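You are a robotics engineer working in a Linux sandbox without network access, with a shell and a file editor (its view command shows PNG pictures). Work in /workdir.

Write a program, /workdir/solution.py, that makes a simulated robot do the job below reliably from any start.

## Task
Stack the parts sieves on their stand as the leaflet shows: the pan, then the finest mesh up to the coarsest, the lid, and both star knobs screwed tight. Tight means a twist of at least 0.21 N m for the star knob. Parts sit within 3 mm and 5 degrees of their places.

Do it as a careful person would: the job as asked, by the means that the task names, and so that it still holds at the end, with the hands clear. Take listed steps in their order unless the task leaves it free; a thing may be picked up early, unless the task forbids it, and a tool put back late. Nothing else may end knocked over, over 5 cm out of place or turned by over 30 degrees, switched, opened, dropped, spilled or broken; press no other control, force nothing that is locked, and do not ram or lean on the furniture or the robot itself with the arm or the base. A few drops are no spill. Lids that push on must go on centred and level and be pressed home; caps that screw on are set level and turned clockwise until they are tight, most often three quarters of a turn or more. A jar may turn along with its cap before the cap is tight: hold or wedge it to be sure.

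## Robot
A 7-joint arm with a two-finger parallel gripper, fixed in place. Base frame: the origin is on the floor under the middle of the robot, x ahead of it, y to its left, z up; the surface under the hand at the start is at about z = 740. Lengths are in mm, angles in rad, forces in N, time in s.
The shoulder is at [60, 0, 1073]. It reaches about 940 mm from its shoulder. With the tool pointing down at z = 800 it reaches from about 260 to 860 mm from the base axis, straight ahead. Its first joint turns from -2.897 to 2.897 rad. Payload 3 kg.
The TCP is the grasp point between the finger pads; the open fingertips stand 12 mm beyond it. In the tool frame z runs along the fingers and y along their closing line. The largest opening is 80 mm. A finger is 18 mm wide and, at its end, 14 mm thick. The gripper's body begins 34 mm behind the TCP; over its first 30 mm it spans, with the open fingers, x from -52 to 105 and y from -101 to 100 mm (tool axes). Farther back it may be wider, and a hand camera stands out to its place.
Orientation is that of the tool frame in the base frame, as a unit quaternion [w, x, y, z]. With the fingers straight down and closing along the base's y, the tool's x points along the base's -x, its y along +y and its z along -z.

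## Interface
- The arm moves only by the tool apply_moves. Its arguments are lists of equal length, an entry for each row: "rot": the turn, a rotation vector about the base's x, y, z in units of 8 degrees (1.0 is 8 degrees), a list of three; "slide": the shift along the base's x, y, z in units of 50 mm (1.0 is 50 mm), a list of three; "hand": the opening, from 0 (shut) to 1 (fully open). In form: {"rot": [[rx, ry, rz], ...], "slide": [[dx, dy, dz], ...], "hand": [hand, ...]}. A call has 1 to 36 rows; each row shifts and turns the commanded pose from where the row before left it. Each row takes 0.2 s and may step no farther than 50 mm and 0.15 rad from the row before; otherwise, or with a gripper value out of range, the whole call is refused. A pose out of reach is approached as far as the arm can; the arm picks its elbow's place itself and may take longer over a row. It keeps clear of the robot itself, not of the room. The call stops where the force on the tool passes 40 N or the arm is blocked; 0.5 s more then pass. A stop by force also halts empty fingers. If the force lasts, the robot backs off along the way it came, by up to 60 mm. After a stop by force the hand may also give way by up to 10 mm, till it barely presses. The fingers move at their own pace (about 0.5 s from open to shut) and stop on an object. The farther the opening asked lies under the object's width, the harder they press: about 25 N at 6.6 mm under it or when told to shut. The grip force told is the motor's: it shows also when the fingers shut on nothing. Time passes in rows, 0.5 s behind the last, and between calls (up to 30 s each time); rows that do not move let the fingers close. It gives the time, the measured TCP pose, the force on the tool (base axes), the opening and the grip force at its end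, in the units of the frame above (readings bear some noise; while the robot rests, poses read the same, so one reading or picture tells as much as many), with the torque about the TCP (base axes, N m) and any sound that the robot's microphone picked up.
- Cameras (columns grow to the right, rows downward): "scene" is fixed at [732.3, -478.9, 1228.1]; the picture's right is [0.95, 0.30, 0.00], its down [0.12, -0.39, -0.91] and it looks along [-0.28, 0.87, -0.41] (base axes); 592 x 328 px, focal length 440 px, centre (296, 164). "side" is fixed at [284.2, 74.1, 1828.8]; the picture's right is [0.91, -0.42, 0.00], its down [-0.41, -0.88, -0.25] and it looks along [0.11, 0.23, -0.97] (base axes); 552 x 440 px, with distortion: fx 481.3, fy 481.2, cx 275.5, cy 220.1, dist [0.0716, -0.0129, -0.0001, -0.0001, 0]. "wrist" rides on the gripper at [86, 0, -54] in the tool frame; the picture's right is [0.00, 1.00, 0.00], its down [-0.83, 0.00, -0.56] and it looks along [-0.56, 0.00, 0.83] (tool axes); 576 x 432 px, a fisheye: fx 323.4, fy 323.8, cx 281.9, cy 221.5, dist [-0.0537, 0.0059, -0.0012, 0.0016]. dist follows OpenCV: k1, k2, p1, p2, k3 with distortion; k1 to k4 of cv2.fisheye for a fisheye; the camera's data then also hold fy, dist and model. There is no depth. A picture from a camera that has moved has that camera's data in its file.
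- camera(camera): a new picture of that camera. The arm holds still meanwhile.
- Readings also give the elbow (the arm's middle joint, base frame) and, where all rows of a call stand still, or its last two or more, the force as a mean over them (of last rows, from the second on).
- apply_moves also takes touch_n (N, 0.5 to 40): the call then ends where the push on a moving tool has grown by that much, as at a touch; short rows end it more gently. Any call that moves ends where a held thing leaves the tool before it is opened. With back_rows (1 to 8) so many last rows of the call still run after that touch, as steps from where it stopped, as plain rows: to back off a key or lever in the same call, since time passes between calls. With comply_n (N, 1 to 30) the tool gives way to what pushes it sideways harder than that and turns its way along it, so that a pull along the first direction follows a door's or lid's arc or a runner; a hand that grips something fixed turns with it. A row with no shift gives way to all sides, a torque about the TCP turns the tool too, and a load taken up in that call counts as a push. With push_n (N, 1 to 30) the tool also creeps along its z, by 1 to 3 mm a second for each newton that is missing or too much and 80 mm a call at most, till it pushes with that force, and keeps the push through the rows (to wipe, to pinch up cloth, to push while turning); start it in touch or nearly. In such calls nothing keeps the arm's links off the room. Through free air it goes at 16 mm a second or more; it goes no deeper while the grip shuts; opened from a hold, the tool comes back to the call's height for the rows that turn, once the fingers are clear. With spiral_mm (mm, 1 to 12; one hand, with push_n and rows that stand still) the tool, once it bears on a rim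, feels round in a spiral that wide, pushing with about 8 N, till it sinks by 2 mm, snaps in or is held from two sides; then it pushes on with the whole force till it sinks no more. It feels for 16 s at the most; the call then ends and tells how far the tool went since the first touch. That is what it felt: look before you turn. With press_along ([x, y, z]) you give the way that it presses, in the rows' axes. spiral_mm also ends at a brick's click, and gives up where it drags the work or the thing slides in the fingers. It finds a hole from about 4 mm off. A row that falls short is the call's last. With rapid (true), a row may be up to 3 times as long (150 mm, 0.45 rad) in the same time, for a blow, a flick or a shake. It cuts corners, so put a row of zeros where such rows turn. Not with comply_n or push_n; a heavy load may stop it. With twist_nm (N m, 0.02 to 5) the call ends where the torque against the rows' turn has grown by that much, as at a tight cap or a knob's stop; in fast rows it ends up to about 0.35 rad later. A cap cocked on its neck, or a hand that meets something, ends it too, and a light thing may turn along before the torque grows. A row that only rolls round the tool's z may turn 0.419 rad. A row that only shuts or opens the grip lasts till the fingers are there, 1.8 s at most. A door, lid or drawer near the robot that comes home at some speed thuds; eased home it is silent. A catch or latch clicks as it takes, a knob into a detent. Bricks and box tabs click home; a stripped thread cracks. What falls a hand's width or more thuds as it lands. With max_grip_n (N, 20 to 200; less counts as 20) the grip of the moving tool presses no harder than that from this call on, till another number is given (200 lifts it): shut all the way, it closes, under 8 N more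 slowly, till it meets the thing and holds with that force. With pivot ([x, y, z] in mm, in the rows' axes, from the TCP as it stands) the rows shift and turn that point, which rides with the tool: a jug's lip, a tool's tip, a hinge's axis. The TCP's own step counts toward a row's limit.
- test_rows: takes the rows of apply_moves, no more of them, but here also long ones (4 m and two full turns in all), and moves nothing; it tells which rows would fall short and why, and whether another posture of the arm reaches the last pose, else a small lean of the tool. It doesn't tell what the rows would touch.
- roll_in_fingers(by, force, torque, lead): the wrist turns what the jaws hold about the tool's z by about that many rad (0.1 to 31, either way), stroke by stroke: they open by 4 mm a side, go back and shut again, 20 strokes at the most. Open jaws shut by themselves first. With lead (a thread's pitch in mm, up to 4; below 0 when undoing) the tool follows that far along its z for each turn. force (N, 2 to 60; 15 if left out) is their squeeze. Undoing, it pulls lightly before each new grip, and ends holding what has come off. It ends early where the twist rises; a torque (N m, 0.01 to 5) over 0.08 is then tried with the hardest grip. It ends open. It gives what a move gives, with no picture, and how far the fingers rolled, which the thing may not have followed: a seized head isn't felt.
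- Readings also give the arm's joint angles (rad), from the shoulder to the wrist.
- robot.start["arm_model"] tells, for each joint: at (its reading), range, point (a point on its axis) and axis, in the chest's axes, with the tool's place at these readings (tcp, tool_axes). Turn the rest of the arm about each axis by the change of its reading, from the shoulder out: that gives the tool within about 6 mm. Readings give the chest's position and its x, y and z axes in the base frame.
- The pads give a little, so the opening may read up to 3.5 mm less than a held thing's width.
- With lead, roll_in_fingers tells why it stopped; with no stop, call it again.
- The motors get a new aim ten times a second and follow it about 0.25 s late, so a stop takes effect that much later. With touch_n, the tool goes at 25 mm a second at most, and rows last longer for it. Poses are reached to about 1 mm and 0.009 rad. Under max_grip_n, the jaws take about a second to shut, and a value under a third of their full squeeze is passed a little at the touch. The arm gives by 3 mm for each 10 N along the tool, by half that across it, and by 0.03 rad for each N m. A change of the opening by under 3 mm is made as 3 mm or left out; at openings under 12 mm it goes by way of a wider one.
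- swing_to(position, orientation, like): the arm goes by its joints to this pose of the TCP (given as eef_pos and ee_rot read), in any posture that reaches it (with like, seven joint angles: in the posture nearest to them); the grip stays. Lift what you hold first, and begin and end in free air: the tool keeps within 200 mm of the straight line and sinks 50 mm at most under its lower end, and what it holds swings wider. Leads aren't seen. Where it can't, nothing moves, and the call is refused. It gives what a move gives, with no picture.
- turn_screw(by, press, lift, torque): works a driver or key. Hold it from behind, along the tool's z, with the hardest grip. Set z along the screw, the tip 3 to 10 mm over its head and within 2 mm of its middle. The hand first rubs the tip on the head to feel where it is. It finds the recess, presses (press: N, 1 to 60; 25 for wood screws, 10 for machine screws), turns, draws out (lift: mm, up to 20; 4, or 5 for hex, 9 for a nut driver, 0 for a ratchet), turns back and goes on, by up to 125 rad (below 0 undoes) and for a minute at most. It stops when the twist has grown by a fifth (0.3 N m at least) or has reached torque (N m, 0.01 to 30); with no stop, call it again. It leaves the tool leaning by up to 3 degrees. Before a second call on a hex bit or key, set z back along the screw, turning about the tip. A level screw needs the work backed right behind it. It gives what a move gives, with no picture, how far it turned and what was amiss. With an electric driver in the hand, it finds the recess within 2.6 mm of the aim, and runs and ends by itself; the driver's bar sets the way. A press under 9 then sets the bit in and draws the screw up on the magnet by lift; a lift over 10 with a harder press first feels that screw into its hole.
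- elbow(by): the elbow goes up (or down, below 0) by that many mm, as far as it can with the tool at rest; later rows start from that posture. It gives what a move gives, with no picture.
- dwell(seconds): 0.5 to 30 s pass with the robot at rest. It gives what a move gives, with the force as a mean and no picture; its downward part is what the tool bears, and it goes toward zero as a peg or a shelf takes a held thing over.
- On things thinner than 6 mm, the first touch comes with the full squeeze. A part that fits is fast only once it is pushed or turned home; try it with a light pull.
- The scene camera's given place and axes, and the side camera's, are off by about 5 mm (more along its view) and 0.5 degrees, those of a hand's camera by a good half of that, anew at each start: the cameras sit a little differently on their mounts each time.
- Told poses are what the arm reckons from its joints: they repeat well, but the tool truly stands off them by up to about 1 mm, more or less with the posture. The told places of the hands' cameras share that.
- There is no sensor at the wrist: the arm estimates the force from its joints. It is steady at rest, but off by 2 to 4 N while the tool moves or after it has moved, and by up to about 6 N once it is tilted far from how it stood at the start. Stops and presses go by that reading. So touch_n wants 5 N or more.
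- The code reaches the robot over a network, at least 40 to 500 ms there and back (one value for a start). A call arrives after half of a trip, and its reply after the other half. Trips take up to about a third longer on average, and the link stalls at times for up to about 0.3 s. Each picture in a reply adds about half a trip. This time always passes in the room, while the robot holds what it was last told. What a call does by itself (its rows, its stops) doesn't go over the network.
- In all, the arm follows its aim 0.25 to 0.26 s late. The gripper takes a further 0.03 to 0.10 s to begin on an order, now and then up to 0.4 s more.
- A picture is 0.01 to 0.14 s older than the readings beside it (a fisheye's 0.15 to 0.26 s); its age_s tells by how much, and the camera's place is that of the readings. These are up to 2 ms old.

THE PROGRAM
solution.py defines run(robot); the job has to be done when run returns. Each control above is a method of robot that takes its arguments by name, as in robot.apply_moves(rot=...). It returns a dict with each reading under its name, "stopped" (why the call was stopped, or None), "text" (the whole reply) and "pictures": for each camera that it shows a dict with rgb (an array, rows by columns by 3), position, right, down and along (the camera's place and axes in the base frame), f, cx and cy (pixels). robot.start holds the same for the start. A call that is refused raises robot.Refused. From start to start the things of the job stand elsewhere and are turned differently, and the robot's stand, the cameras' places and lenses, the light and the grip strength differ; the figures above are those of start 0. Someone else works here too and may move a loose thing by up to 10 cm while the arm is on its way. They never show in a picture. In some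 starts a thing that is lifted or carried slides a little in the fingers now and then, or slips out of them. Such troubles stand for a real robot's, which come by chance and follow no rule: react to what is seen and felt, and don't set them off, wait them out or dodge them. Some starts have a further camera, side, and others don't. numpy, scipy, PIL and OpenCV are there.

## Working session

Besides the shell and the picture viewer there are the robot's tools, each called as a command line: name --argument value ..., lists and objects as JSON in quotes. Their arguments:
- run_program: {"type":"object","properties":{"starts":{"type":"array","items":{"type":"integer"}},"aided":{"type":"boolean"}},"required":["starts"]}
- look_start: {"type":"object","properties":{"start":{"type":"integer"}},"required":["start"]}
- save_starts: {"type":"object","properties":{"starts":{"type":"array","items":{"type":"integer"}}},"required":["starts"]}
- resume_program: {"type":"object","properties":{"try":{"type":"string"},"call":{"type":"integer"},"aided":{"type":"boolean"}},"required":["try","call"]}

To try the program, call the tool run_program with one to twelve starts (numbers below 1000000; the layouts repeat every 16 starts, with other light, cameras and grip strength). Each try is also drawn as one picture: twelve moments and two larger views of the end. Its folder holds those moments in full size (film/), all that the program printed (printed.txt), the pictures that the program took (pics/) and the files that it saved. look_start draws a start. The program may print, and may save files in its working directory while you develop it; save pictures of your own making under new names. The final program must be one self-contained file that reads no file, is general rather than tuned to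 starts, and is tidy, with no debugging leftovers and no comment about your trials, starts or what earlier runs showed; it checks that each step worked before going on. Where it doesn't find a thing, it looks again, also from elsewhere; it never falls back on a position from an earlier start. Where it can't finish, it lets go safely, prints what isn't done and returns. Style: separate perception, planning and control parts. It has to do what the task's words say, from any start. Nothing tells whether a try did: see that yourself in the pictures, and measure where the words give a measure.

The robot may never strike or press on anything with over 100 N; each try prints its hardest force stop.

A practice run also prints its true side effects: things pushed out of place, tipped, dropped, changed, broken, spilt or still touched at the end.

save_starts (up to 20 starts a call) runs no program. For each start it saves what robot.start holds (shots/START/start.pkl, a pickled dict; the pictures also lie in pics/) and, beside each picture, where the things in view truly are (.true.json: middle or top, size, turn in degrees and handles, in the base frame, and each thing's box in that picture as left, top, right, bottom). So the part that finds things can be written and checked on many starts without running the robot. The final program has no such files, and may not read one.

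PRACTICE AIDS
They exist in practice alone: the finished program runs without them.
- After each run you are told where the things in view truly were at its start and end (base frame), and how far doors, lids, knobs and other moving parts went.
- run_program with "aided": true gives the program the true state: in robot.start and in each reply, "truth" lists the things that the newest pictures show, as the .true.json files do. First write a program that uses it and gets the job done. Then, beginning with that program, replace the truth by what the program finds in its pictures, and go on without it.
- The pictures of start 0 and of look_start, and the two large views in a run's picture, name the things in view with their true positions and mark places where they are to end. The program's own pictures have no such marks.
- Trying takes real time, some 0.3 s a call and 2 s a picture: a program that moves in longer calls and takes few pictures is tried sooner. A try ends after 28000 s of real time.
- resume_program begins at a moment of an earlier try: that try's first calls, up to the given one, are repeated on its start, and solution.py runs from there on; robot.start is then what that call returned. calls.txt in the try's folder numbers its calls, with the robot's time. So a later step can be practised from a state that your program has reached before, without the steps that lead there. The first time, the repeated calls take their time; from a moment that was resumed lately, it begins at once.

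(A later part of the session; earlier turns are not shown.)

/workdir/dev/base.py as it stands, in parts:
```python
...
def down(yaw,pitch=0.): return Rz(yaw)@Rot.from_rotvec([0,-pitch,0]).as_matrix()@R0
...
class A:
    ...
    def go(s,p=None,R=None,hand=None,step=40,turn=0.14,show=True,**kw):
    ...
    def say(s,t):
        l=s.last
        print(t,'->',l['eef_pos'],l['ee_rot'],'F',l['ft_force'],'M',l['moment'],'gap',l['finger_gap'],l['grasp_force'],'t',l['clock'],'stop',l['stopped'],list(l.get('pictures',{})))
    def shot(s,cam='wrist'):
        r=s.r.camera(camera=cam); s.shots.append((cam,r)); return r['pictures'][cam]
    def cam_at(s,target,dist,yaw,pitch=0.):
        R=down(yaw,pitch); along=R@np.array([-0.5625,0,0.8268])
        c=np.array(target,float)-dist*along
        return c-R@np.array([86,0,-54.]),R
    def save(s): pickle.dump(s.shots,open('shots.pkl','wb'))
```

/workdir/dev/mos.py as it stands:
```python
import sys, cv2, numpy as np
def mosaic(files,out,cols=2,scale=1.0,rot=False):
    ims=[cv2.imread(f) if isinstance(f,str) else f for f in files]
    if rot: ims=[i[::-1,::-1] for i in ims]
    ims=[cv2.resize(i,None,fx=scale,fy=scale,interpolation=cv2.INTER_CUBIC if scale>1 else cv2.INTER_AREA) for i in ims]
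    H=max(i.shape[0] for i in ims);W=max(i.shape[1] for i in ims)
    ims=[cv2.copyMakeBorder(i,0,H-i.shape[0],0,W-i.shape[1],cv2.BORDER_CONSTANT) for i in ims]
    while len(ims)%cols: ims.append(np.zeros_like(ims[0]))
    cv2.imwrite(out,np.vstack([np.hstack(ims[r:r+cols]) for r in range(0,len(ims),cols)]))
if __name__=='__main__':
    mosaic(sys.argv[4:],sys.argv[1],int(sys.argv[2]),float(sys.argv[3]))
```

View /workdir/tmp/a.png

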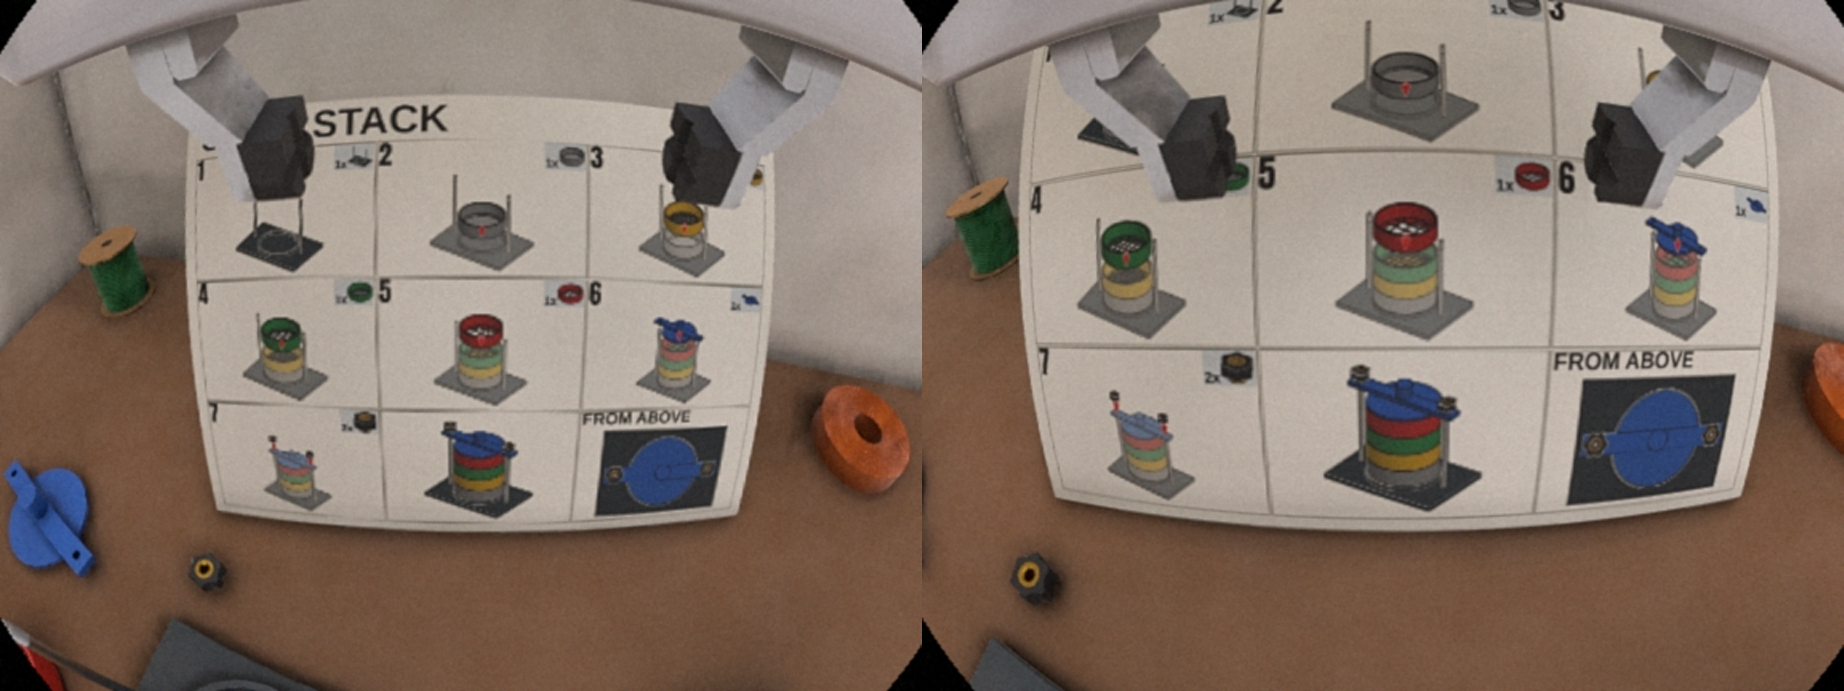

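View /workdir/tmp/b.png

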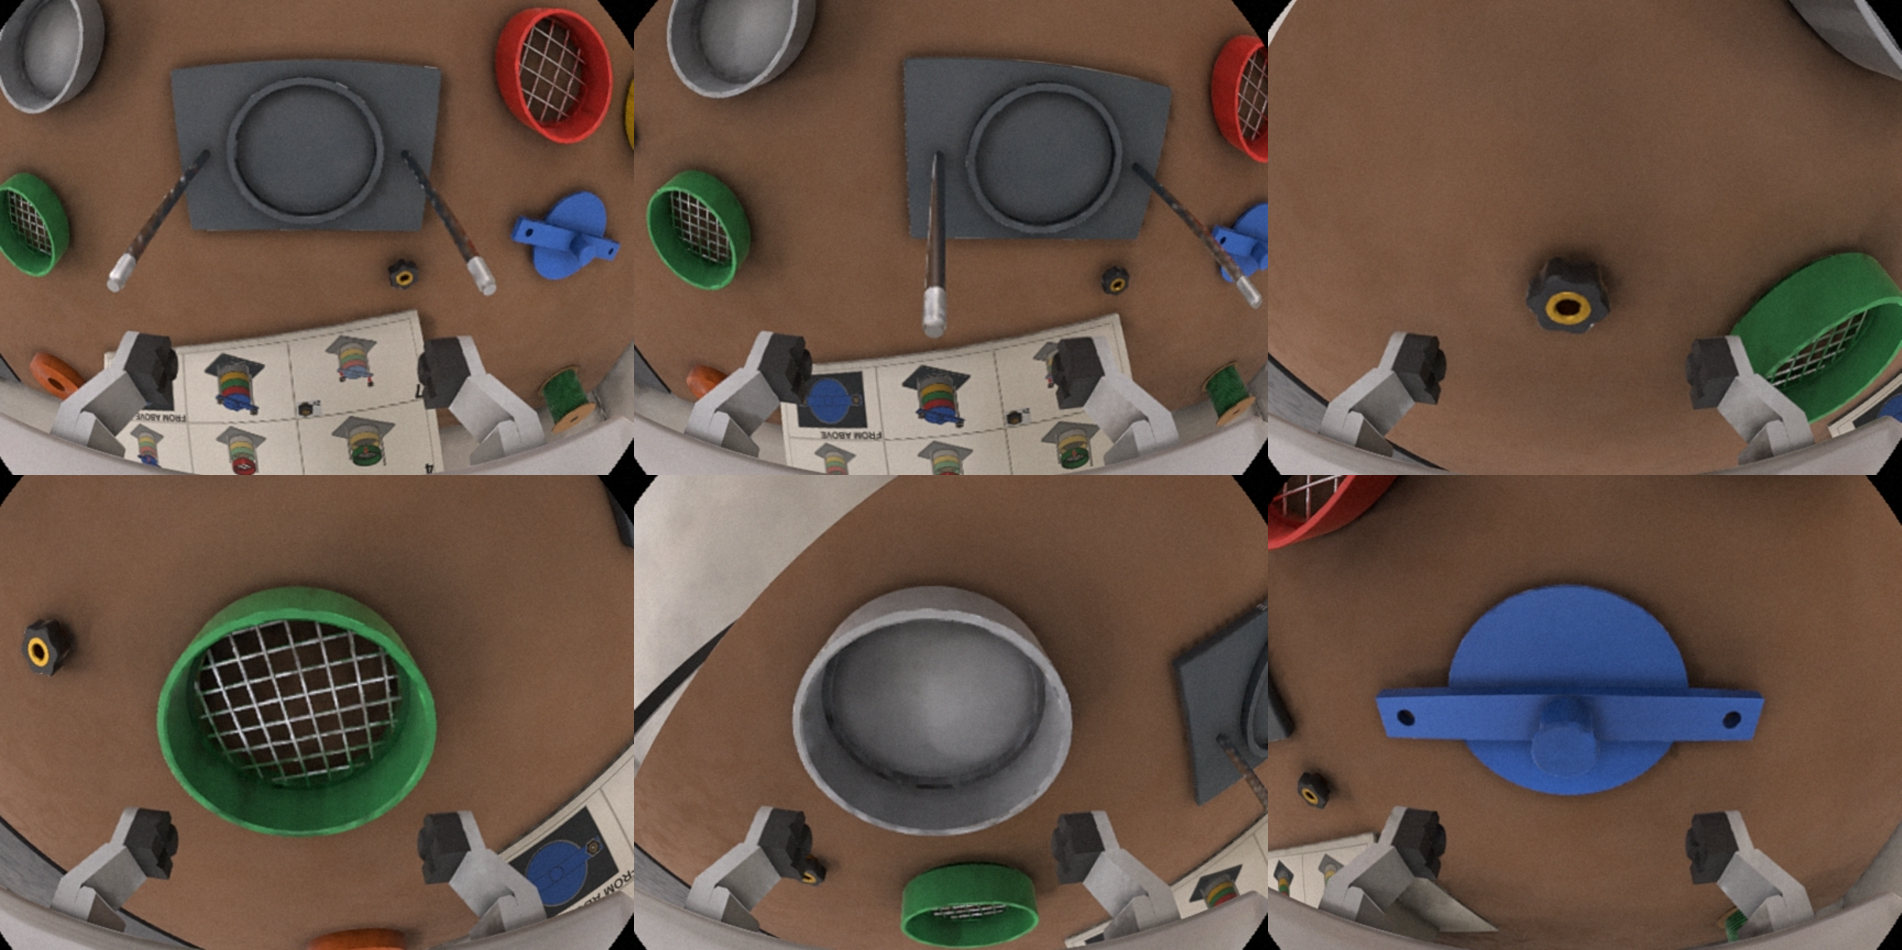

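```bash
cd /workdir; cat > dev/ex2.py <<'EOF'
def run(robot):
    a=A(robot); rad=np.radians
    a.go([435,407,1000],down(rad(45)))
    def step(d,rot=(0,0,0),n=1):
        a.last=robot.apply_moves(rot=[list(np.array(rot)/8)]+[[0,0,0]]*(n-1),slide=[list(np.array(d)/50)]+[[0,0,0]]*(n-1),hand=[1]*n); a.say('step %s %s'%(d,rot))
    for i in range(3): step([0,0,0])
    for i in range(6): step([0.3,0,0])
    for i in range(6): step([-0.3,0,0])
    for i in range(4): step([0,0.5,0],n=3)
    for i in range(4): step([0,-0.5,0],n=3)
    for i in range(4): step([0,0,0],[0,0,0.2])
    for i in range(4): step([0,0,0],[0.2,0,0])
    print(a.last['text']); print(a.last.keys())
    S=np.array([435,407,0.])
    for yaw,z,dist,pitch in [(45,830,230,0),(-20,830,230,0),(-50,830,230,0),(100,830,230,0),(135,830,230,0),(180,830,230,0),(225,850,230,0),(135,830,260,-25),(45,830,260,-30),(45,780,380,-30),(45,840,260,20)]:
        p,R=a.cam_at(S+[0,0,z],dist,rad(yaw),rad(pitch)); 
        a.go(p,R); a.shot()
    a.go([435,407,1000],down(rad(45)))
    # lid
    a.go([284,665,1000],down(rad(37)))
    for yaw,dist,pitch in [(37,170,0),(37,170,-30),(127,170,0),(37,190,25)]:
        p,R=a.cam_at([284,665,760],dist,rad(yaw),rad(pitch)); 
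        a.go(p,R); a.shot()
    a.go([284,600,1000],down(rad(37)))
    a.go([600,171,1000],down(rad(15)))
    for yaw,dist,pitch in [(15,170,0),(15,170,-30),(105,170,0),(15,220,30)]:
        p,R=a.cam_at([688,231,760],dist,rad(yaw),rad(pitch)); 
        a.go(p,R); a.shot()
    a.go([671,96,900],down(rad(0)))
    for yaw,dist,pitch in [(0,125,0),(0,150,-30),(0,130,25)]:
        p,R=a.cam_at([671,96,750],dist,rad(yaw),rad(pitch)); 
        a.go(p,R); a.shot()
    a.go([600,96,1000],down(0))
    a.save()
EOF
cat dev/base.py dev/ex2.py > solution.py
```

```text
(no output)
```

run_program --starts '[0]' --aided true

```text
start 0: the program ran to its end; ended at 92 s after 82 calls; force stops 0; side effects: none; picture: runs/003_start0/film.png
truly, at the start (base frame, mm): grey catch pan middle [504.0, 171.0, 759.0], turned -83.0 degrees; yellow fine sieve middle [103.0, 611.0, 759.0], turned -41.0 degrees; green medium sieve middle [688.0, 231.0, 759.0], turned 24.0 degrees; red coarse sieve middle [228.0, 487.0, 759.0], turned 122.0 degrees; blue sieve lid middle [284.0, 665.0, 761.0], turned -53.0 degrees; star knob middle [453.0, 554.0, 749.0], turned 59.0 degrees; star knob middle [671.0, 96.0, 749.0], turned 30.0 degrees; sieve stand middle [435.0, 407.0, 825.0], turned -45.0 degrees; leaflet middle [703.0, 588.0, 873.0], turned -30.0 degrees
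truly, at the end (base frame, mm): grey catch pan middle [504.0, 171.0, 759.0], turned -83.0 degrees; yellow fine sieve middle [103.0, 611.0, 759.0], turned -41.0 degrees; green medium sieve middle [688.0, 231.0, 759.0], turned 24.0 degrees; red coarse sieve middle [228.0, 487.0, 759.0], turned 122.0 degrees; blue sieve lid middle [284.0, 665.0, 761.0], turned -53.0 degrees; star knob middle [453.0, 554.0, 749.0], turned 59.0 degrees; star knob middle [671.0, 96.0, 749.0], turned 30.0 degrees; sieve stand middle [435.0, 407.0, 825.0], turned -45.0 degrees
 F [0.7, 0.3, -0.3] M [-0.06, -0.04, -0.03] gap 80.0 0.1 t 56.3 stop None []
go [ 284.  665. 1000.] -> [283.5, 664.1, 999.1] [0.002, -0.317, 0.949, -0.003] F [0.7, 1.3, -0.8] M [-0.26, 0.01, 0.05] gap 80.0 0.0 t 58.5 stop None []
go [276.3 659.2 846.6] -> [276.4, 659.9, 847.8] [0.001, -0.317, 0.948, 0.002] F [1.3, -0.2, 0.9] M [0.09, 0.13, 0.06] gap 80.0 0.0 t 59.8 stop None []
go [311.9 686.  839.8] -> [306.7, 681.3, 840.2] [-0.206, -0.312, 0.925, -0.069] F [-1.0, 1.5, 0.0] M [-0.14, -0.24, 0.09] gap 80.0 0.1 t 61.5 stop None []
go [289.8 657.3 846.6] -> [290.2, 657.0, 845.9] [0.002, 0.895, -0.447, 0.0] F [-0.2, 0.2, -0.4] M [0.01, -0.16, -0.01] gap 80.0 0.2 t 64.7 stop None []
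go [234.1 627.4 844.6] -> [233.9, 627.1, 845.0] [0.204, -0.309, 0.926, 0.069] F [0.9, 0.3, -0.1] M [0.06, 0.11, 0.1] gap 80.0 0.1 t 67.9 stop None []
go [ 284.  600. 1000.] -> [283.3, 599.7, 999.9] [0.0, -0.321, 0.947, -0.001] F [0.7, 0.0, 0.6] M [-0.03, 0.03, 0.09] gap 80.0 0.1 t 69.8 stop None []
go [ 600.  171. 1000.] -> [599.7, 171.8, 1000.6] [-0.001, -0.13, 0.991, 0.002] F [-1.8, 0.4, -1.1] M [-0.07, -0.2, -0.01] gap 80.0 0.0 t 73.2 stop None []
go [678.7 228.5 846.6] -> [678.6, 227.6, 846.7] [-0.001, -0.13, 0.992, 0.0] F [-0.3, 0.6, 1.9] M [-0.05, -0.11, -0.02] gap 80.0 0.1 t 74.9 stop None []
go [721.8 240.  839.8] -> [718.9, 239.5, 840.8] [-0.234, -0.128, 0.963, -0.032] F [-0.5, -0.8, 1.1] M [0.17, -0.12, -0.03] gap 80.0 0.1 t 76.8 stop None []
go [690.5 221.7 846.6] -> [689.5, 221.8, 846.4] [0.001, 0.792, -0.61, 0.0] F [1.2, 0.6, -1.0] M [-0.04, -0.09, 0.01] gap 80.0 0.0 t 79.9 stop None []
go [594.7 206.  851.9] -> [595.1, 205.9, 852.0] [0.257, -0.122, 0.958, 0.033] F [1.3, -0.6, -0.3] M [0.05, 0.04, 0.1] gap 80.0 0.0 t 83.0 stop None []
go [671.  96. 900.] -> [670.3, 96.2, 900.1] [-0.001, -0.004, 1.0, -0.001] F [0.1, 0.0, -1.4] M [0.04, -0.06, -0.03] gap 80.0 0.1 t 85.0 stop None []
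go [686.7  96.  799.4] -> [687.5, 95.0, 799.3] [0.002, 0.001, 1.0, 0.001] F [0.6, 0.1, 1.0] M [-0.08, 0.0, 0.14] gap 80.0 0.0 t 86.2 stop None []
go [707.4  96.  809.8] -> [707.0, 96.0, 809.4] [-0.257, 0.0, 0.966, -0.001] F [-0.5, -1.0, 0.1] M [-0.02, -0.13, -0.08] gap 80.0 0.2 t 87.8 stop None []
go [660.1  96.  803.9] -> [660.5, 96.5, 804.3] [0.214, -0.001, 0.977, 0.002] F [0.1, 1.0, -0.7] M [-0.07, -0.11, -0.01] gap 80.0 0.2 t 90.1 stop None []
go [ 600.   96. 1000.] -> [599.3, 95.8, 999.1] [-0.001, 0.0, 1.0, 0.001] F [0.3, -1.3, 0.5] M [0.18, -0.05, 0.03] gap 80.0 0.1 t 92.2 stop None []
```

```bash
cd /workdir; sed -n 1,62p runs/003_start0/printed.txt | cut -c1-190 | sed 's/ M \[.*gap/ gap/'; python3 dev/mos.py tmp/a.png 4 0.8 $(ls runs/003_start0/pics/*wrist.png | tail -n +2)
```

```text
go [ 435.  407. 1000.] -> [434.7, 407.1, 1000.0] [-0.001, -0.382, 0.924, 0.0] F [1.1, 0.7, -0.1] gap 80.0 0.0 t 1.9 stop None []
step [0, 0, 0] (0, 0, 0) -> [434.6, 407.2, 999.9] [-0.001, -0.381, 0.925, 0.0] F [0.8, 0.5, 0.1] gap 80.0 0.0 t 2.7 stop None []
step [0, 0, 0] (0, 0, 0) -> [434.6, 407.1, 999.9] [-0.001, -0.381, 0.925, 0.0] F [0.8, 0.6, 0.1] gap 80.0 0.1 t 3.5 stop None []
step [0, 0, 0] (0, 0, 0) -> [434.6, 407.1, 999.9] [-0.001, -0.381, 0.925, 0.0] F [0.9, 0.5, 0.2] gap 80.0 0.1 t 4.3 stop None []
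step [0.3, 0, 0] (0, 0, 0) -> [434.6, 407.1, 999.9] [-0.001, -0.381, 0.925, 0.0] F [0.8, 0.6, 0.1] gap 80.0 0.0 t 5.1 stop None []
step [0.3, 0, 0] (0, 0, 0) -> [434.6, 407.1, 999.9] [-0.001, -0.381, 0.925, 0.0] F [0.9, 0.5, 0.1] gap 80.0 0.0 t 5.9 stop None []
step [0.3, 0, 0] (0, 0, 0) -> [435.5, 407.3, 999.6] [-0.001, -0.381, 0.925, 0.0] F [-0.6, 0.3, 0.0] gap 80.0 0.1 t 6.7 stop None []
step [0.3, 0, 0] (0, 0, 0) -> [435.4, 407.4, 999.6] [-0.001, -0.381, 0.925, 0.0] F [-0.5, 0.3, 0.0] gap 80.0 0.0 t 7.5 stop None []
step [0.3, 0, 0] (0, 0, 0) -> [435.4, 407.4, 999.6] [-0.001, -0.381, 0.925, 0.0] F [-0.5, 0.3, 0.1] gap 80.0 0.1 t 8.3 stop None []
step [0.3, 0, 0] (0, 0, 0) -> [436.5, 407.8, 999.7] [-0.001, -0.381, 0.925, 0.0] F [-0.5, 0.1, -1.4] gap 80.0 0.0 t 9.1 stop None []
step [-0.3, 0, 0] (0, 0, 0) -> [436.5, 407.9, 999.7] [-0.001, -0.381, 0.925, 0.0] F [-0.6, 0.1, -1.3] gap 80.0 0.0 t 9.8 stop None []
step [-0.3, 0, 0] (0, 0, 0) -> [435.4, 407.4, 1000.0] [-0.001, -0.381, 0.925, 0.0] F [-0.1, -0.2, -1.4] gap 80.0 0.2 t 10.6 stop None []
step [-0.3, 0, 0] (0, 0, 0) -> [435.4, 407.4, 1000.0] [-0.001, -0.381, 0.925, 0.0] F [-0.1, -0.2, -1.4] gap 80.0 0.0 t 11.4 stop None []
step [-0.3, 0, 0] (0, 0, 0) -> [435.4, 407.4, 1000.0] [-0.001, -0.381, 0.925, 0.0] F [-0.2, -0.1, -1.3] gap 80.0 0.0 t 12.2 stop None []
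step [-0.3, 0, 0] (0, 0, 0) -> [434.2, 407.1, 999.8] [-0.001, -0.381, 0.925, 0.0] F [0.5, -1.1, -0.6] gap 80.0 0.1 t 13.0 stop None []
step [-0.3, 0, 0] (0, 0, 0) -> [434.3, 407.1, 999.8] [-0.001, -0.381, 0.925, 0.0] F [0.6, -1.2, -0.6] gap 80.0 0.1 t 13.8 stop None []
step [0, 0.5, 0] (0, 0, 0) -> [434.4, 408.1, 999.8] [-0.001, -0.381, 0.925, 0.0] F [0.8, -0.8, -1.2] gap 80.0 0.1 t 15.0 stop None []
step [0, 0.5, 0] (0, 0, 0) -> [434.4, 408.0, 999.8] [-0.001, -0.381, 0.925, 0.0] F [0.8, -0.8, -1.1] gap 80.0 0.1 t 16.2 stop None []
step [0, 0.5, 0] (0, 0, 0) -> [434.4, 408.0, 999.8] [-0.001, -0.381, 0.925, 0.0] F [0.7, -0.8, -1.2] gap 80.0 0.2 t 17.4 stop None []
step [0, 0.5, 0] (0, 0, 0) -> [434.1, 409.1, 999.7] [-0.001, -0.381, 0.925, 0.0] F [0.5, -0.4, -0.3] gap 80.0 0.0 t 18.6 stop None []
step [0, -0.5, 0] (0, 0, 0) -> [434.1, 409.1, 999.7] [-0.001, -0.381, 0.925, 0.0] F [0.5, -0.4, -0.3] gap 80.0 0.1 t 19.8 stop None []
step [0, -0.5, 0] (0, 0, 0) -> [434.3, 408.2, 999.8] [-0.001, -0.381, 0.925, 0.0] F [0.9, 0.0, -0.2] gap 80.0 0.0 t 21.0 stop None []
step [0, -0.5, 0] (0, 0, 0) -> [434.3, 408.3, 999.8] [-0.001, -0.381, 0.925, 0.0] F [0.9, 0.1, -0.1] gap 80.0 0.0 t 22.1 stop None []
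step [0, -0.5, 0] (0, 0, 0) -> [434.5, 407.3, 999.9] [-0.001, -0.381, 0.925, 0.0] F [0.4, 0.3, -0.8] gap 80.0 0.1 t 23.3 stop None []
step [0, 0, 0] [0, 0, 0.2] -> [434.5, 407.3, 999.9] [-0.001, -0.386, 0.923, 0.0] F [-0.7, 0.6, 0.3] gap 80.0 0.0 t 24.1 stop None []
step [0, 0, 0] [0, 0, 0.2] -> [434.5, 407.3, 999.9] [-0.001, -0.385, 0.923, 0.0] F [-0.7, 0.5, 0.3] gap 80.0 0.1 t 24.9 stop None []
step [0, 0, 0] [0, 0, 0.2] -> [434.5, 407.3, 999.9] [-0.001, -0.385, 0.923, 0.0] F [-0.6, 0.5, 0.2] gap 80.0 0.2 t 25.9 stop None []
step [0, 0, 0] [0, 0, 0.2] -> [434.6, 407.3, 999.9] [-0.001, -0.39, 0.921, 0.0] F [1.5, 0.9, -0.2] gap 80.0 0.1 t 26.7 stop None []
step [0, 0, 0] [0.2, 0, 0] -> [434.5, 407.3, 999.9] [-0.001, -0.389, 0.921, 0.0] F [1.6, 0.9, -0.2] gap 80.0 0.1 t 27.4 stop None []
step [0, 0, 0] [0.2, 0, 0] -> [434.6, 407.2, 999.9] [-0.001, -0.389, 0.921, 0.004] F [0.7, 1.2, -0.1] gap 80.0 0.1 t 28.2 stop None []
step [0, 0, 0] [0.2, 0, 0] -> [434.6, 407.2, 999.9] [-0.001, -0.389, 0.921, 0.004] F [0.8, 1.3, -0.1] gap 80.0 0.1 t 29.0 stop None []
step [0, 0, 0] [0.2, 0, 0] -> [434.7, 407.0, 1000.3] [0.003, -0.389, 0.921, 0.007] F [-0.9, -0.2, -0.5] gap 80.0 0.1 t 29.9 stop None []
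clock: 29.9
eef_pos: [434.7, 407.0, 1000.3]
ee_rot: [0.003, -0.389, 0.921, 0.007]
ft_force: [-0.9, -0.2, -0.5]
moment: [-0.03, -0.11, -0.02]
finger_gap: 80.0
grasp_force: 0.1
joint angles: [0.878, 0.091, -0.054, 2.15, 0.019, 0.89, 0.012]
elbow: [134.1, 82.1, 1380.0]
joints allow a turn about the tool's z of: [2.094, -3.665]
chest position: [-0.0, -0.1, 1073.1]
chest axes: [[1.0, 0.0, 0.0], [0.0, 1.0, 0.0], [0.0, 0.0, 1.0]]
dict_keys(['stopped', 'text', 'clock', 'eef_pos', 'ee_rot', 'ft_force', 'moment', 'finger_gap', 'grasp_force', 'joint angles', 'elbow', "joints allow a turn about the tool's z of", 'chest po
go [404.3 376.3 966.2] -> [403.9, 376.6, 966.4] [0.0, -0.383, 0.924, -0.001] F [1.0, -0.1, 1.9] gap 80.0 0.1 t 30.9 stop None []
go [394.2 421.8 966.2] -> [394.4, 422.0, 966.2] [-0.003, 0.177, 0.984, 0.001] F [-1.0, 0.8, -0.3] gap 80.0 0.2 t 33.5 stop None []
go [407.1 440.2 966.2] -> [407.5, 439.9, 966.3] [0.003, 0.421, 0.907, -0.002] F [0.9, 0.8, -1.1] gap 80.0 0.0 t 35.0 stop None []
go [442.5 364.3 966.2] -> [440.7, 364.2, 965.6] [0.0, 0.768, -0.641, 0.003] F [-0.1, 0.6, 1.1] gap 80.0 0.0 t 39.5 stop None []
go [465.7 376.3 966.2] -> [466.5, 376.1, 966.2] [0.004, 0.923, -0.384, -0.003] F [0.2, 0.7, 0.7] gap 80.0 0.0 t 41.2 stop None []
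go [478.4 407.  966.2] -> [477.9, 406.7, 966.7] [-0.001, 1.0, -0.001, -0.002] F [-0.5, 0.4, 1.1] gap 80.0 0.0 t 43.2 stop None []
go [465.7 437.7 986.2] -> [466.4, 438.5, 985.5] [-0.002, 0.923, 0.386, 0.001] F [0.3, 0.5, 0.5] gap 80.0 0.1 t 45.1 stop None []
go [ 425.5  416.5 1001.3] -> [425.7, 416.6, 1001.5] [0.082, 0.901, -0.377, 0.199] F [-0.3, 0.5, -0.6] gap 80.0 0.0 t 48.3 stop None []
go [455.  427.  999.5] -> [454.2, 427.1, 998.5] [-0.239, -0.371, 0.892, -0.1] F [-0.7, 0.0, -1.0] gap 80.0 0.1 t 51.4 stop None []
go [ 448.8  420.8 1069.2] -> [448.6, 420.5, 1069.7] [-0.24, -0.368, 0.893, -0.099] F [-0.1, 1.3, -0.3] gap 80.0 0.0 t 52.5 stop None []
go [356.  328.  970.7] -> [356.3, 328.2, 970.3] [0.159, -0.376, 0.91, 0.065] F [0.3, 0.6, -0.2] gap 80.0 0.0 t 54.8 stop None []
go [ 435.  407. 1000.] -> [435.1, 408.0, 1000.5] [-0.002, -0.383, 0.924, 0.0] F [0.7, 0.3, -0.3] gap 80.0 0.1 t 56.3 stop None []
go [ 284.  665. 1000.] -> [283.5, 664.1, 999.1] [0.002, -0.317, 0.949, -0.003] F [0.7, 1.3, -0.8] gap 80.0 0.0 t 58.5 stop None []
go [276.3 659.2 846.6] -> [276.4, 659.9, 847.8] [0.001, -0.317, 0.948, 0.002] F [1.3, -0.2, 0.9] gap 80.0 0.0 t 59.8 stop None []
go [311.9 686.  839.8] -> [306.7, 681.3, 840.2] [-0.206, -0.312, 0.925, -0.069] F [-1.0, 1.5, 0.0] gap 80.0 0.1 t 61.5 stop None []
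go [289.8 657.3 846.6] -> [290.2, 657.0, 845.9] [0.002, 0.895, -0.447, 0.0] F [-0.2, 0.2, -0.4] gap 80.0 0.2 t 64.7 stop None []
go [234.1 627.4 844.6] -> [233.9, 627.1, 845.0] [0.204, -0.309, 0.926, 0.069] F [0.9, 0.3, -0.1] gap 80.0 0.1 t 67.9 stop None []
```

View /workdir/tmp/a.png

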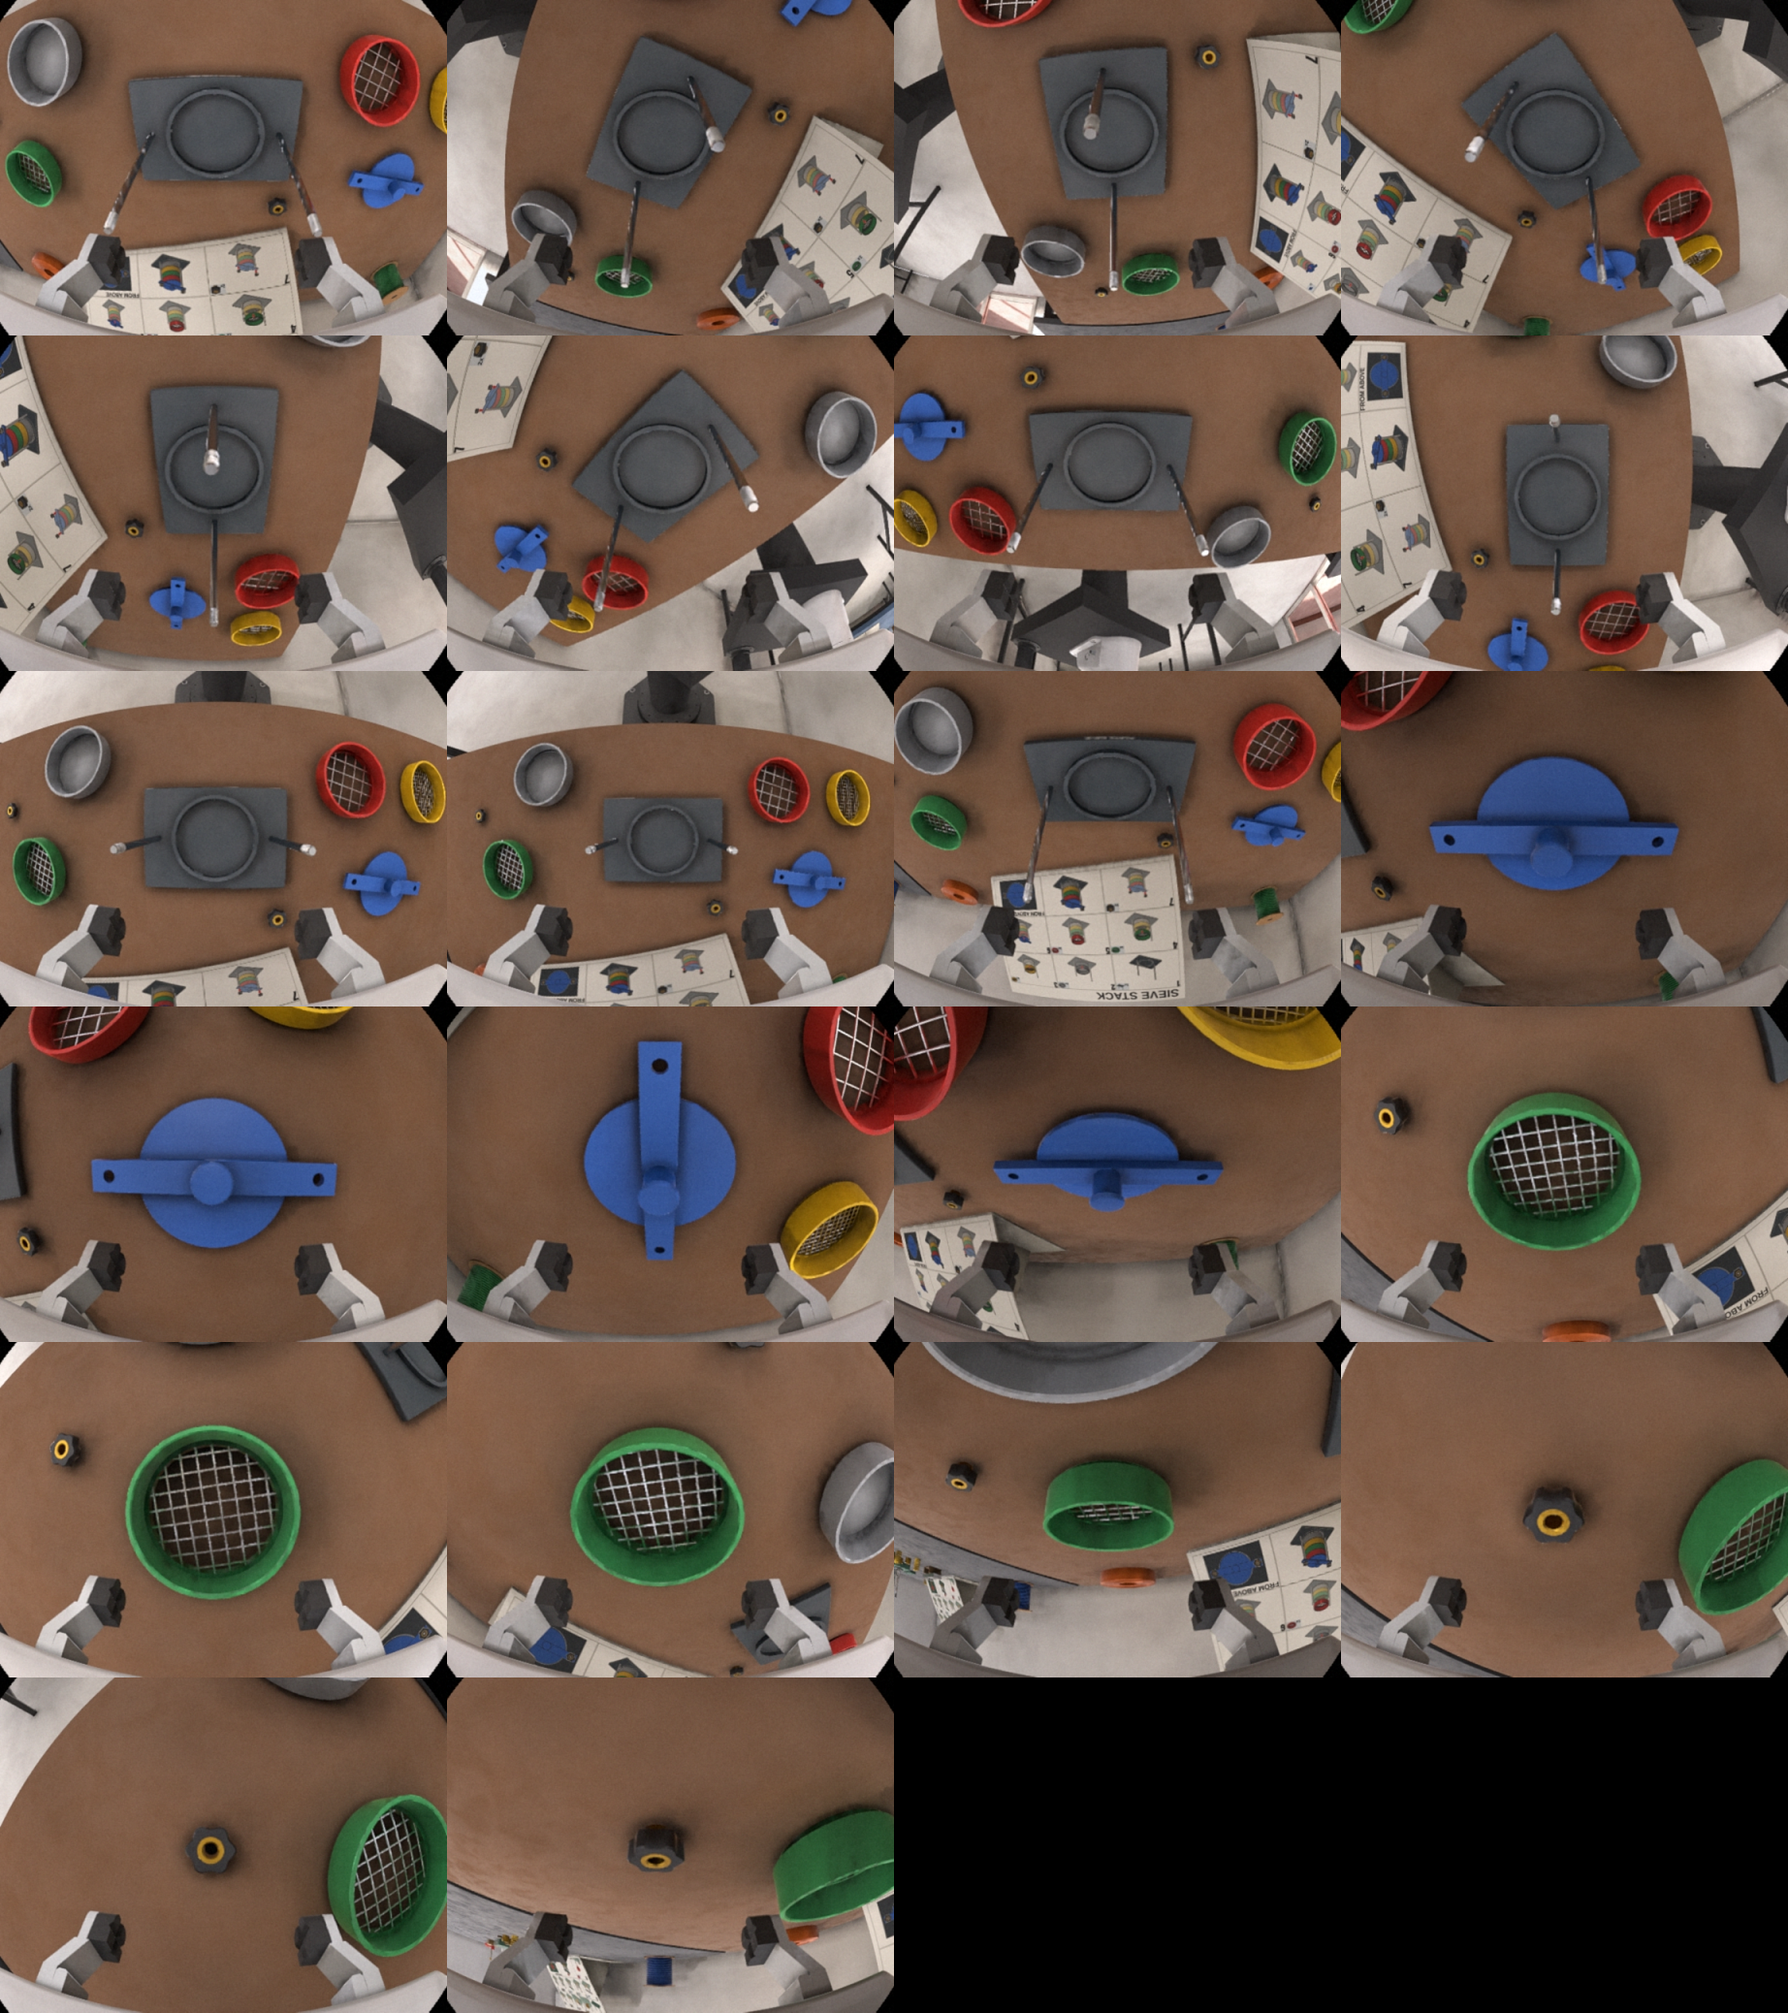

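```bash
cd /workdir; cat > dev/vis0.py <<'EOF'
import numpy as np, cv2, pickle
from scipy.spatial.transform import Rotation as Rot
from scipy.optimize import least_squares
from scipy.ndimage import map_coordinates, gaussian_filter1d
class V:
    def __init__(s,pic):
        s.pic=pic; s.img=pic['rgb'].astype(np.float32); s.pos0=np.array(pic['position'],float)
        A=np.array([pic['right'],pic['down'],pic['along']],float); u,_,vt=np.linalg.svd(A); s.A0=u@vt
        s.f=np.array([pic['f'],pic.get('fy',pic['f'])]); s.c=np.array([pic['cx'],pic['cy']]); s.k=pic.get('dist'); s.model=pic.get('model')
        s.fix(np.zeros(6))
    def fix(s,c):
        s.pos=s.pos0+s.A0.T@c[:3]; s.A=Rot.from_rotvec(np.array(c[3:6])/100).as_matrix().T@s.A0; return s
    def proj(s,P):
        q=(np.asarray(P,float)-s.pos)@s.A.T
        if s.model=='fisheye':
            r=np.hypot(q[...,0],q[...,1])+1e-9; t=np.arctan2(r,q[...,2]); t2=t*t
            td=t*(1+t2*(s.k[0]+t2*(s.k[1]+t2*(s.k[2]+t2*s.k[3]))))
            return q[...,:2]*(td/r)[...,None]*s.f+s.c
        return q[...,:2]/q[...,2:]*s.f+s.c
    def sample(s,uv):
        return np.stack([map_coordinates(s.img[...,c],[uv[...,1],uv[...,0]],order=1,mode='nearest') for c in range(3)],-1)
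def find(v,P,T,reach):
    uv=v.proj(P); t=v.proj(P+0.1*T)-uv; t/=np.linalg.norm(t,axis=1,keepdims=True); n=np.c_[-t[:,1],t[:,0]]
    o=np.arange(-reach-2,reach+2.01,0.25)
    prof=sum(v.sample(uv[:,None]+n[:,None]*o[None,:,None]+k*t[:,None]) for k in (-1,0,1))/3
    g=np.linalg.norm(gaussian_filter1d(prof,2.5,axis=1,order=1),axis=2)*4
    gg=g[:,8:-8]; i=gg.argmax(1)+8; r=np.arange(len(i))
    a,b,c=g[r,i-1],g[r,i],g[r,i+1]; d=np.clip(0.5*(a-c)/(a-2*b+c-1e-9),-1,1)
    ok=(b>=a)&(b>=c)&(b>5)&(uv[:,0]>5)&(uv[:,0]<570)&(uv[:,1]>5)&(uv[:,1]<426)
    return uv+n*(o[i]+d*0.25)[:,None],n,ok
def circ(c,r,n=72,a0=0,a1=2*np.pi):
    a=np.linspace(a0,a1,n,endpoint=False); return np.array(c)+np.c_[r*np.cos(a),r*np.sin(a),0*a],np.c_[-np.sin(a),np.cos(a),0*a]
def line(a,b,n=20):
    a=np.array(a,float);b=np.array(b,float);s=(np.arange(n)+.5)/n
    return a+s[:,None]*(b-a),np.tile((b-a)/np.linalg.norm(b-a),(n,1))
def crop(v,c,half,zoom,curves=(),col=(255,255,0)):
    uv=v.proj(np.array(c,float)); x0,y0=int(uv[0]-half[0]),int(uv[1]-half[1])
    M=np.array([[zoom,0,-x0*zoom],[0,zoom,-y0*zoom]],float)
    im=cv2.warpAffine(v.pic['rgb'][...,::-1].copy(),M,(2*half[0]*zoom,2*half[1]*zoom),flags=cv2.INTER_CUBIC)
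    for P in curves:
        for p in (v.proj(P)-[x0,y0])*zoom: cv2.circle(im,(int(round(p[0])),int(round(p[1]))),1,col,-1)
    return im
def load(run): return [V(r['pictures'][c]) for c,r in pickle.load(open(f'/workdir/runs/{run}/shots.pkl','rb'))]
EOF
cat > dev/m1.py <<'EOF'
import sys; sys.path.insert(0,'dev')
from vis0 import *; from mos import mosaic
vs=load('003_start0')
def model(x,v,only=None):
    cx,cy,yaw,L,W,zt,rod,ztop,ro,zr,ri,rt=x
    Rm=Rot.from_rotvec([0,0,yaw/100]).as_matrix(); o=np.array([cx,cy,0]); cam=(v.pos-o)@Rm
    E=[]
    cs=[(L,W),(-L,W),(-L,-W),(L,-W)]
    for i in range(4):
        a,b=np.array(cs[i]),np.array(cs[(i+1)%4]); nrm=(a+b)/2; 
        front=(cam[:2]-nrm)@nrm>0
        z=740 if front else zt
        E.append(line([*a,z],[*b,z],20))
    E.append(circ([0,0,zr],ro,40)); E.append(circ([0,0,zr],ri,40))
    for s in (1,-1):
        c=np.array([s*rod,0]); d=cam[:2]-c; az=np.arctan2(d[1],d[0]); be=np.arccos(4/np.linalg.norm(d))
        for sg in (1,-1):
            e=c+rt*np.array([np.cos(az+sg*be),np.sin(az+sg*be)])
            E.append(line([*e,898],[*e,907],4)); E.append(line([*e,760],[*e,890],10))
        E.append(circ([*c,ztop],rt-0.5,5,az+np.pi-0.5,az+np.pi+0.75))
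    P=np.vstack([e[0] for e in E])@Rm.T+o; T=np.vstack([e[1] for e in E])@Rm.T
    return P,T
x=np.r_[435,407,-78.54,100,70,750,78,909,56,758,52,4,np.zeros(6)]
use=vs[:11]
for it,reach in enumerate([7,5,3,2,1.5,1.5,1.5]):
    obs=[]
    for v in use:
        v.fix(x[12:]); obs.append(find(v,*model(x[:12],v),reach))
    free=[0,1,2,12,13,14,15,16,17] if it<2 else list(range(18))
    def res(y):
        xx=x.copy(); xx[free]=y
        return np.concatenate([(((v.fix(xx[12:]).proj(model(xx[:12],v)[0])-q)*n).sum(1))[ok] for v,(q,n,ok) in zip(use,obs)])
    s=least_squares(res,x[free],loss='cauchy',f_scale=0.5); x[free]=s.x
    print(np.round(x,2),len(s.fun),np.median(abs(s.fun)))
np.save('tmp/cal0.npy',x[12:])
mosaic([crop(v.fix(x[12:]),[435,407,790],(170,110),3,[model(x[:12],v)[0]]) for v in (use[0],use[10])],'tmp/a.png',2)
EOF
python3 dev/m1.py
```

```text
[ 4.3356e+02  4.0635e+02 -7.8930e+01  1.0000e+02  7.0000e+01  7.5000e+02
  7.8000e+01  9.0900e+02  5.6000e+01  7.5800e+02  5.2000e+01  4.0000e+00
  3.6800e+00 -1.0300e+00 -1.9200e+00 -5.7000e-01  2.6000e-01 -7.0000e-02] 2269 1.1812016110507795
[ 4.3348e+02  4.0633e+02 -7.8440e+01  1.0000e+02  7.0000e+01  7.5000e+02
  7.8000e+01  9.0900e+02  5.6000e+01  7.5800e+02  5.2000e+01  4.0000e+00
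  4.2200e+00 -1.2700e+00 -2.8200e+00 -6.4000e-01  2.0000e-01 -5.3000e-01] 2377 1.0583499962547769
[ 4.3349e+02  4.0637e+02 -7.8560e+01  1.0010e+02  6.9860e+01  7.5175e+02
  7.7810e+01  9.0983e+02  5.3450e+01  7.5881e+02  5.3020e+01  3.6400e+00
  4.3900e+00 -1.2500e+00 -4.1800e+00 -8.2000e-01  1.5000e-01 -4.2000e-01] 2333 0.5668105223797698
[ 4.3351e+02  4.0634e+02 -7.8780e+01  1.0020e+02  6.9950e+01  7.5182e+02
  7.7890e+01  9.0997e+02  5.3020e+01  7.5928e+02  5.3020e+01  3.6700e+00
  4.4800e+00 -1.2600e+00 -4.5500e+00 -8.5000e-01  1.1000e-01 -2.7000e-01] 2360 0.49067579280904033
[ 4.3349e+02  4.0633e+02 -7.8760e+01  1.0005e+02  6.9840e+01  7.5186e+02
  7.7770e+01  9.0967e+02  5.2920e+01  7.5937e+02  5.2920e+01  3.7200e+00
  4.4600e+00 -1.3400e+00 -4.0500e+00 -8.6000e-01  1.2000e-01 -2.7000e-01] 2296 0.4589344423916441
[ 4.3349e+02  4.0633e+02 -7.8760e+01  9.9990e+01  6.9800e+01  7.5190e+02
  7.7730e+01  9.0963e+02  5.2890e+01  7.5941e+02  5.2890e+01  3.7300e+00
  4.4500e+00 -1.3000e+00 -3.9200e+00 -8.5000e-01  1.3000e-01 -2.6000e-01] 2294 0.4545286923829554
[ 4.3349e+02  4.0632e+02 -7.8740e+01  9.9960e+01  6.9780e+01  7.5194e+02
  7.7710e+01  9.0963e+02  5.2870e+01  7.5945e+02  5.2870e+01  3.7500e+00
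  4.4600e+00 -1.2500e+00 -3.8700e+00 -8.4000e-01  1.2000e-01 -2.7000e-01] 2293 0.45496981378894724
```

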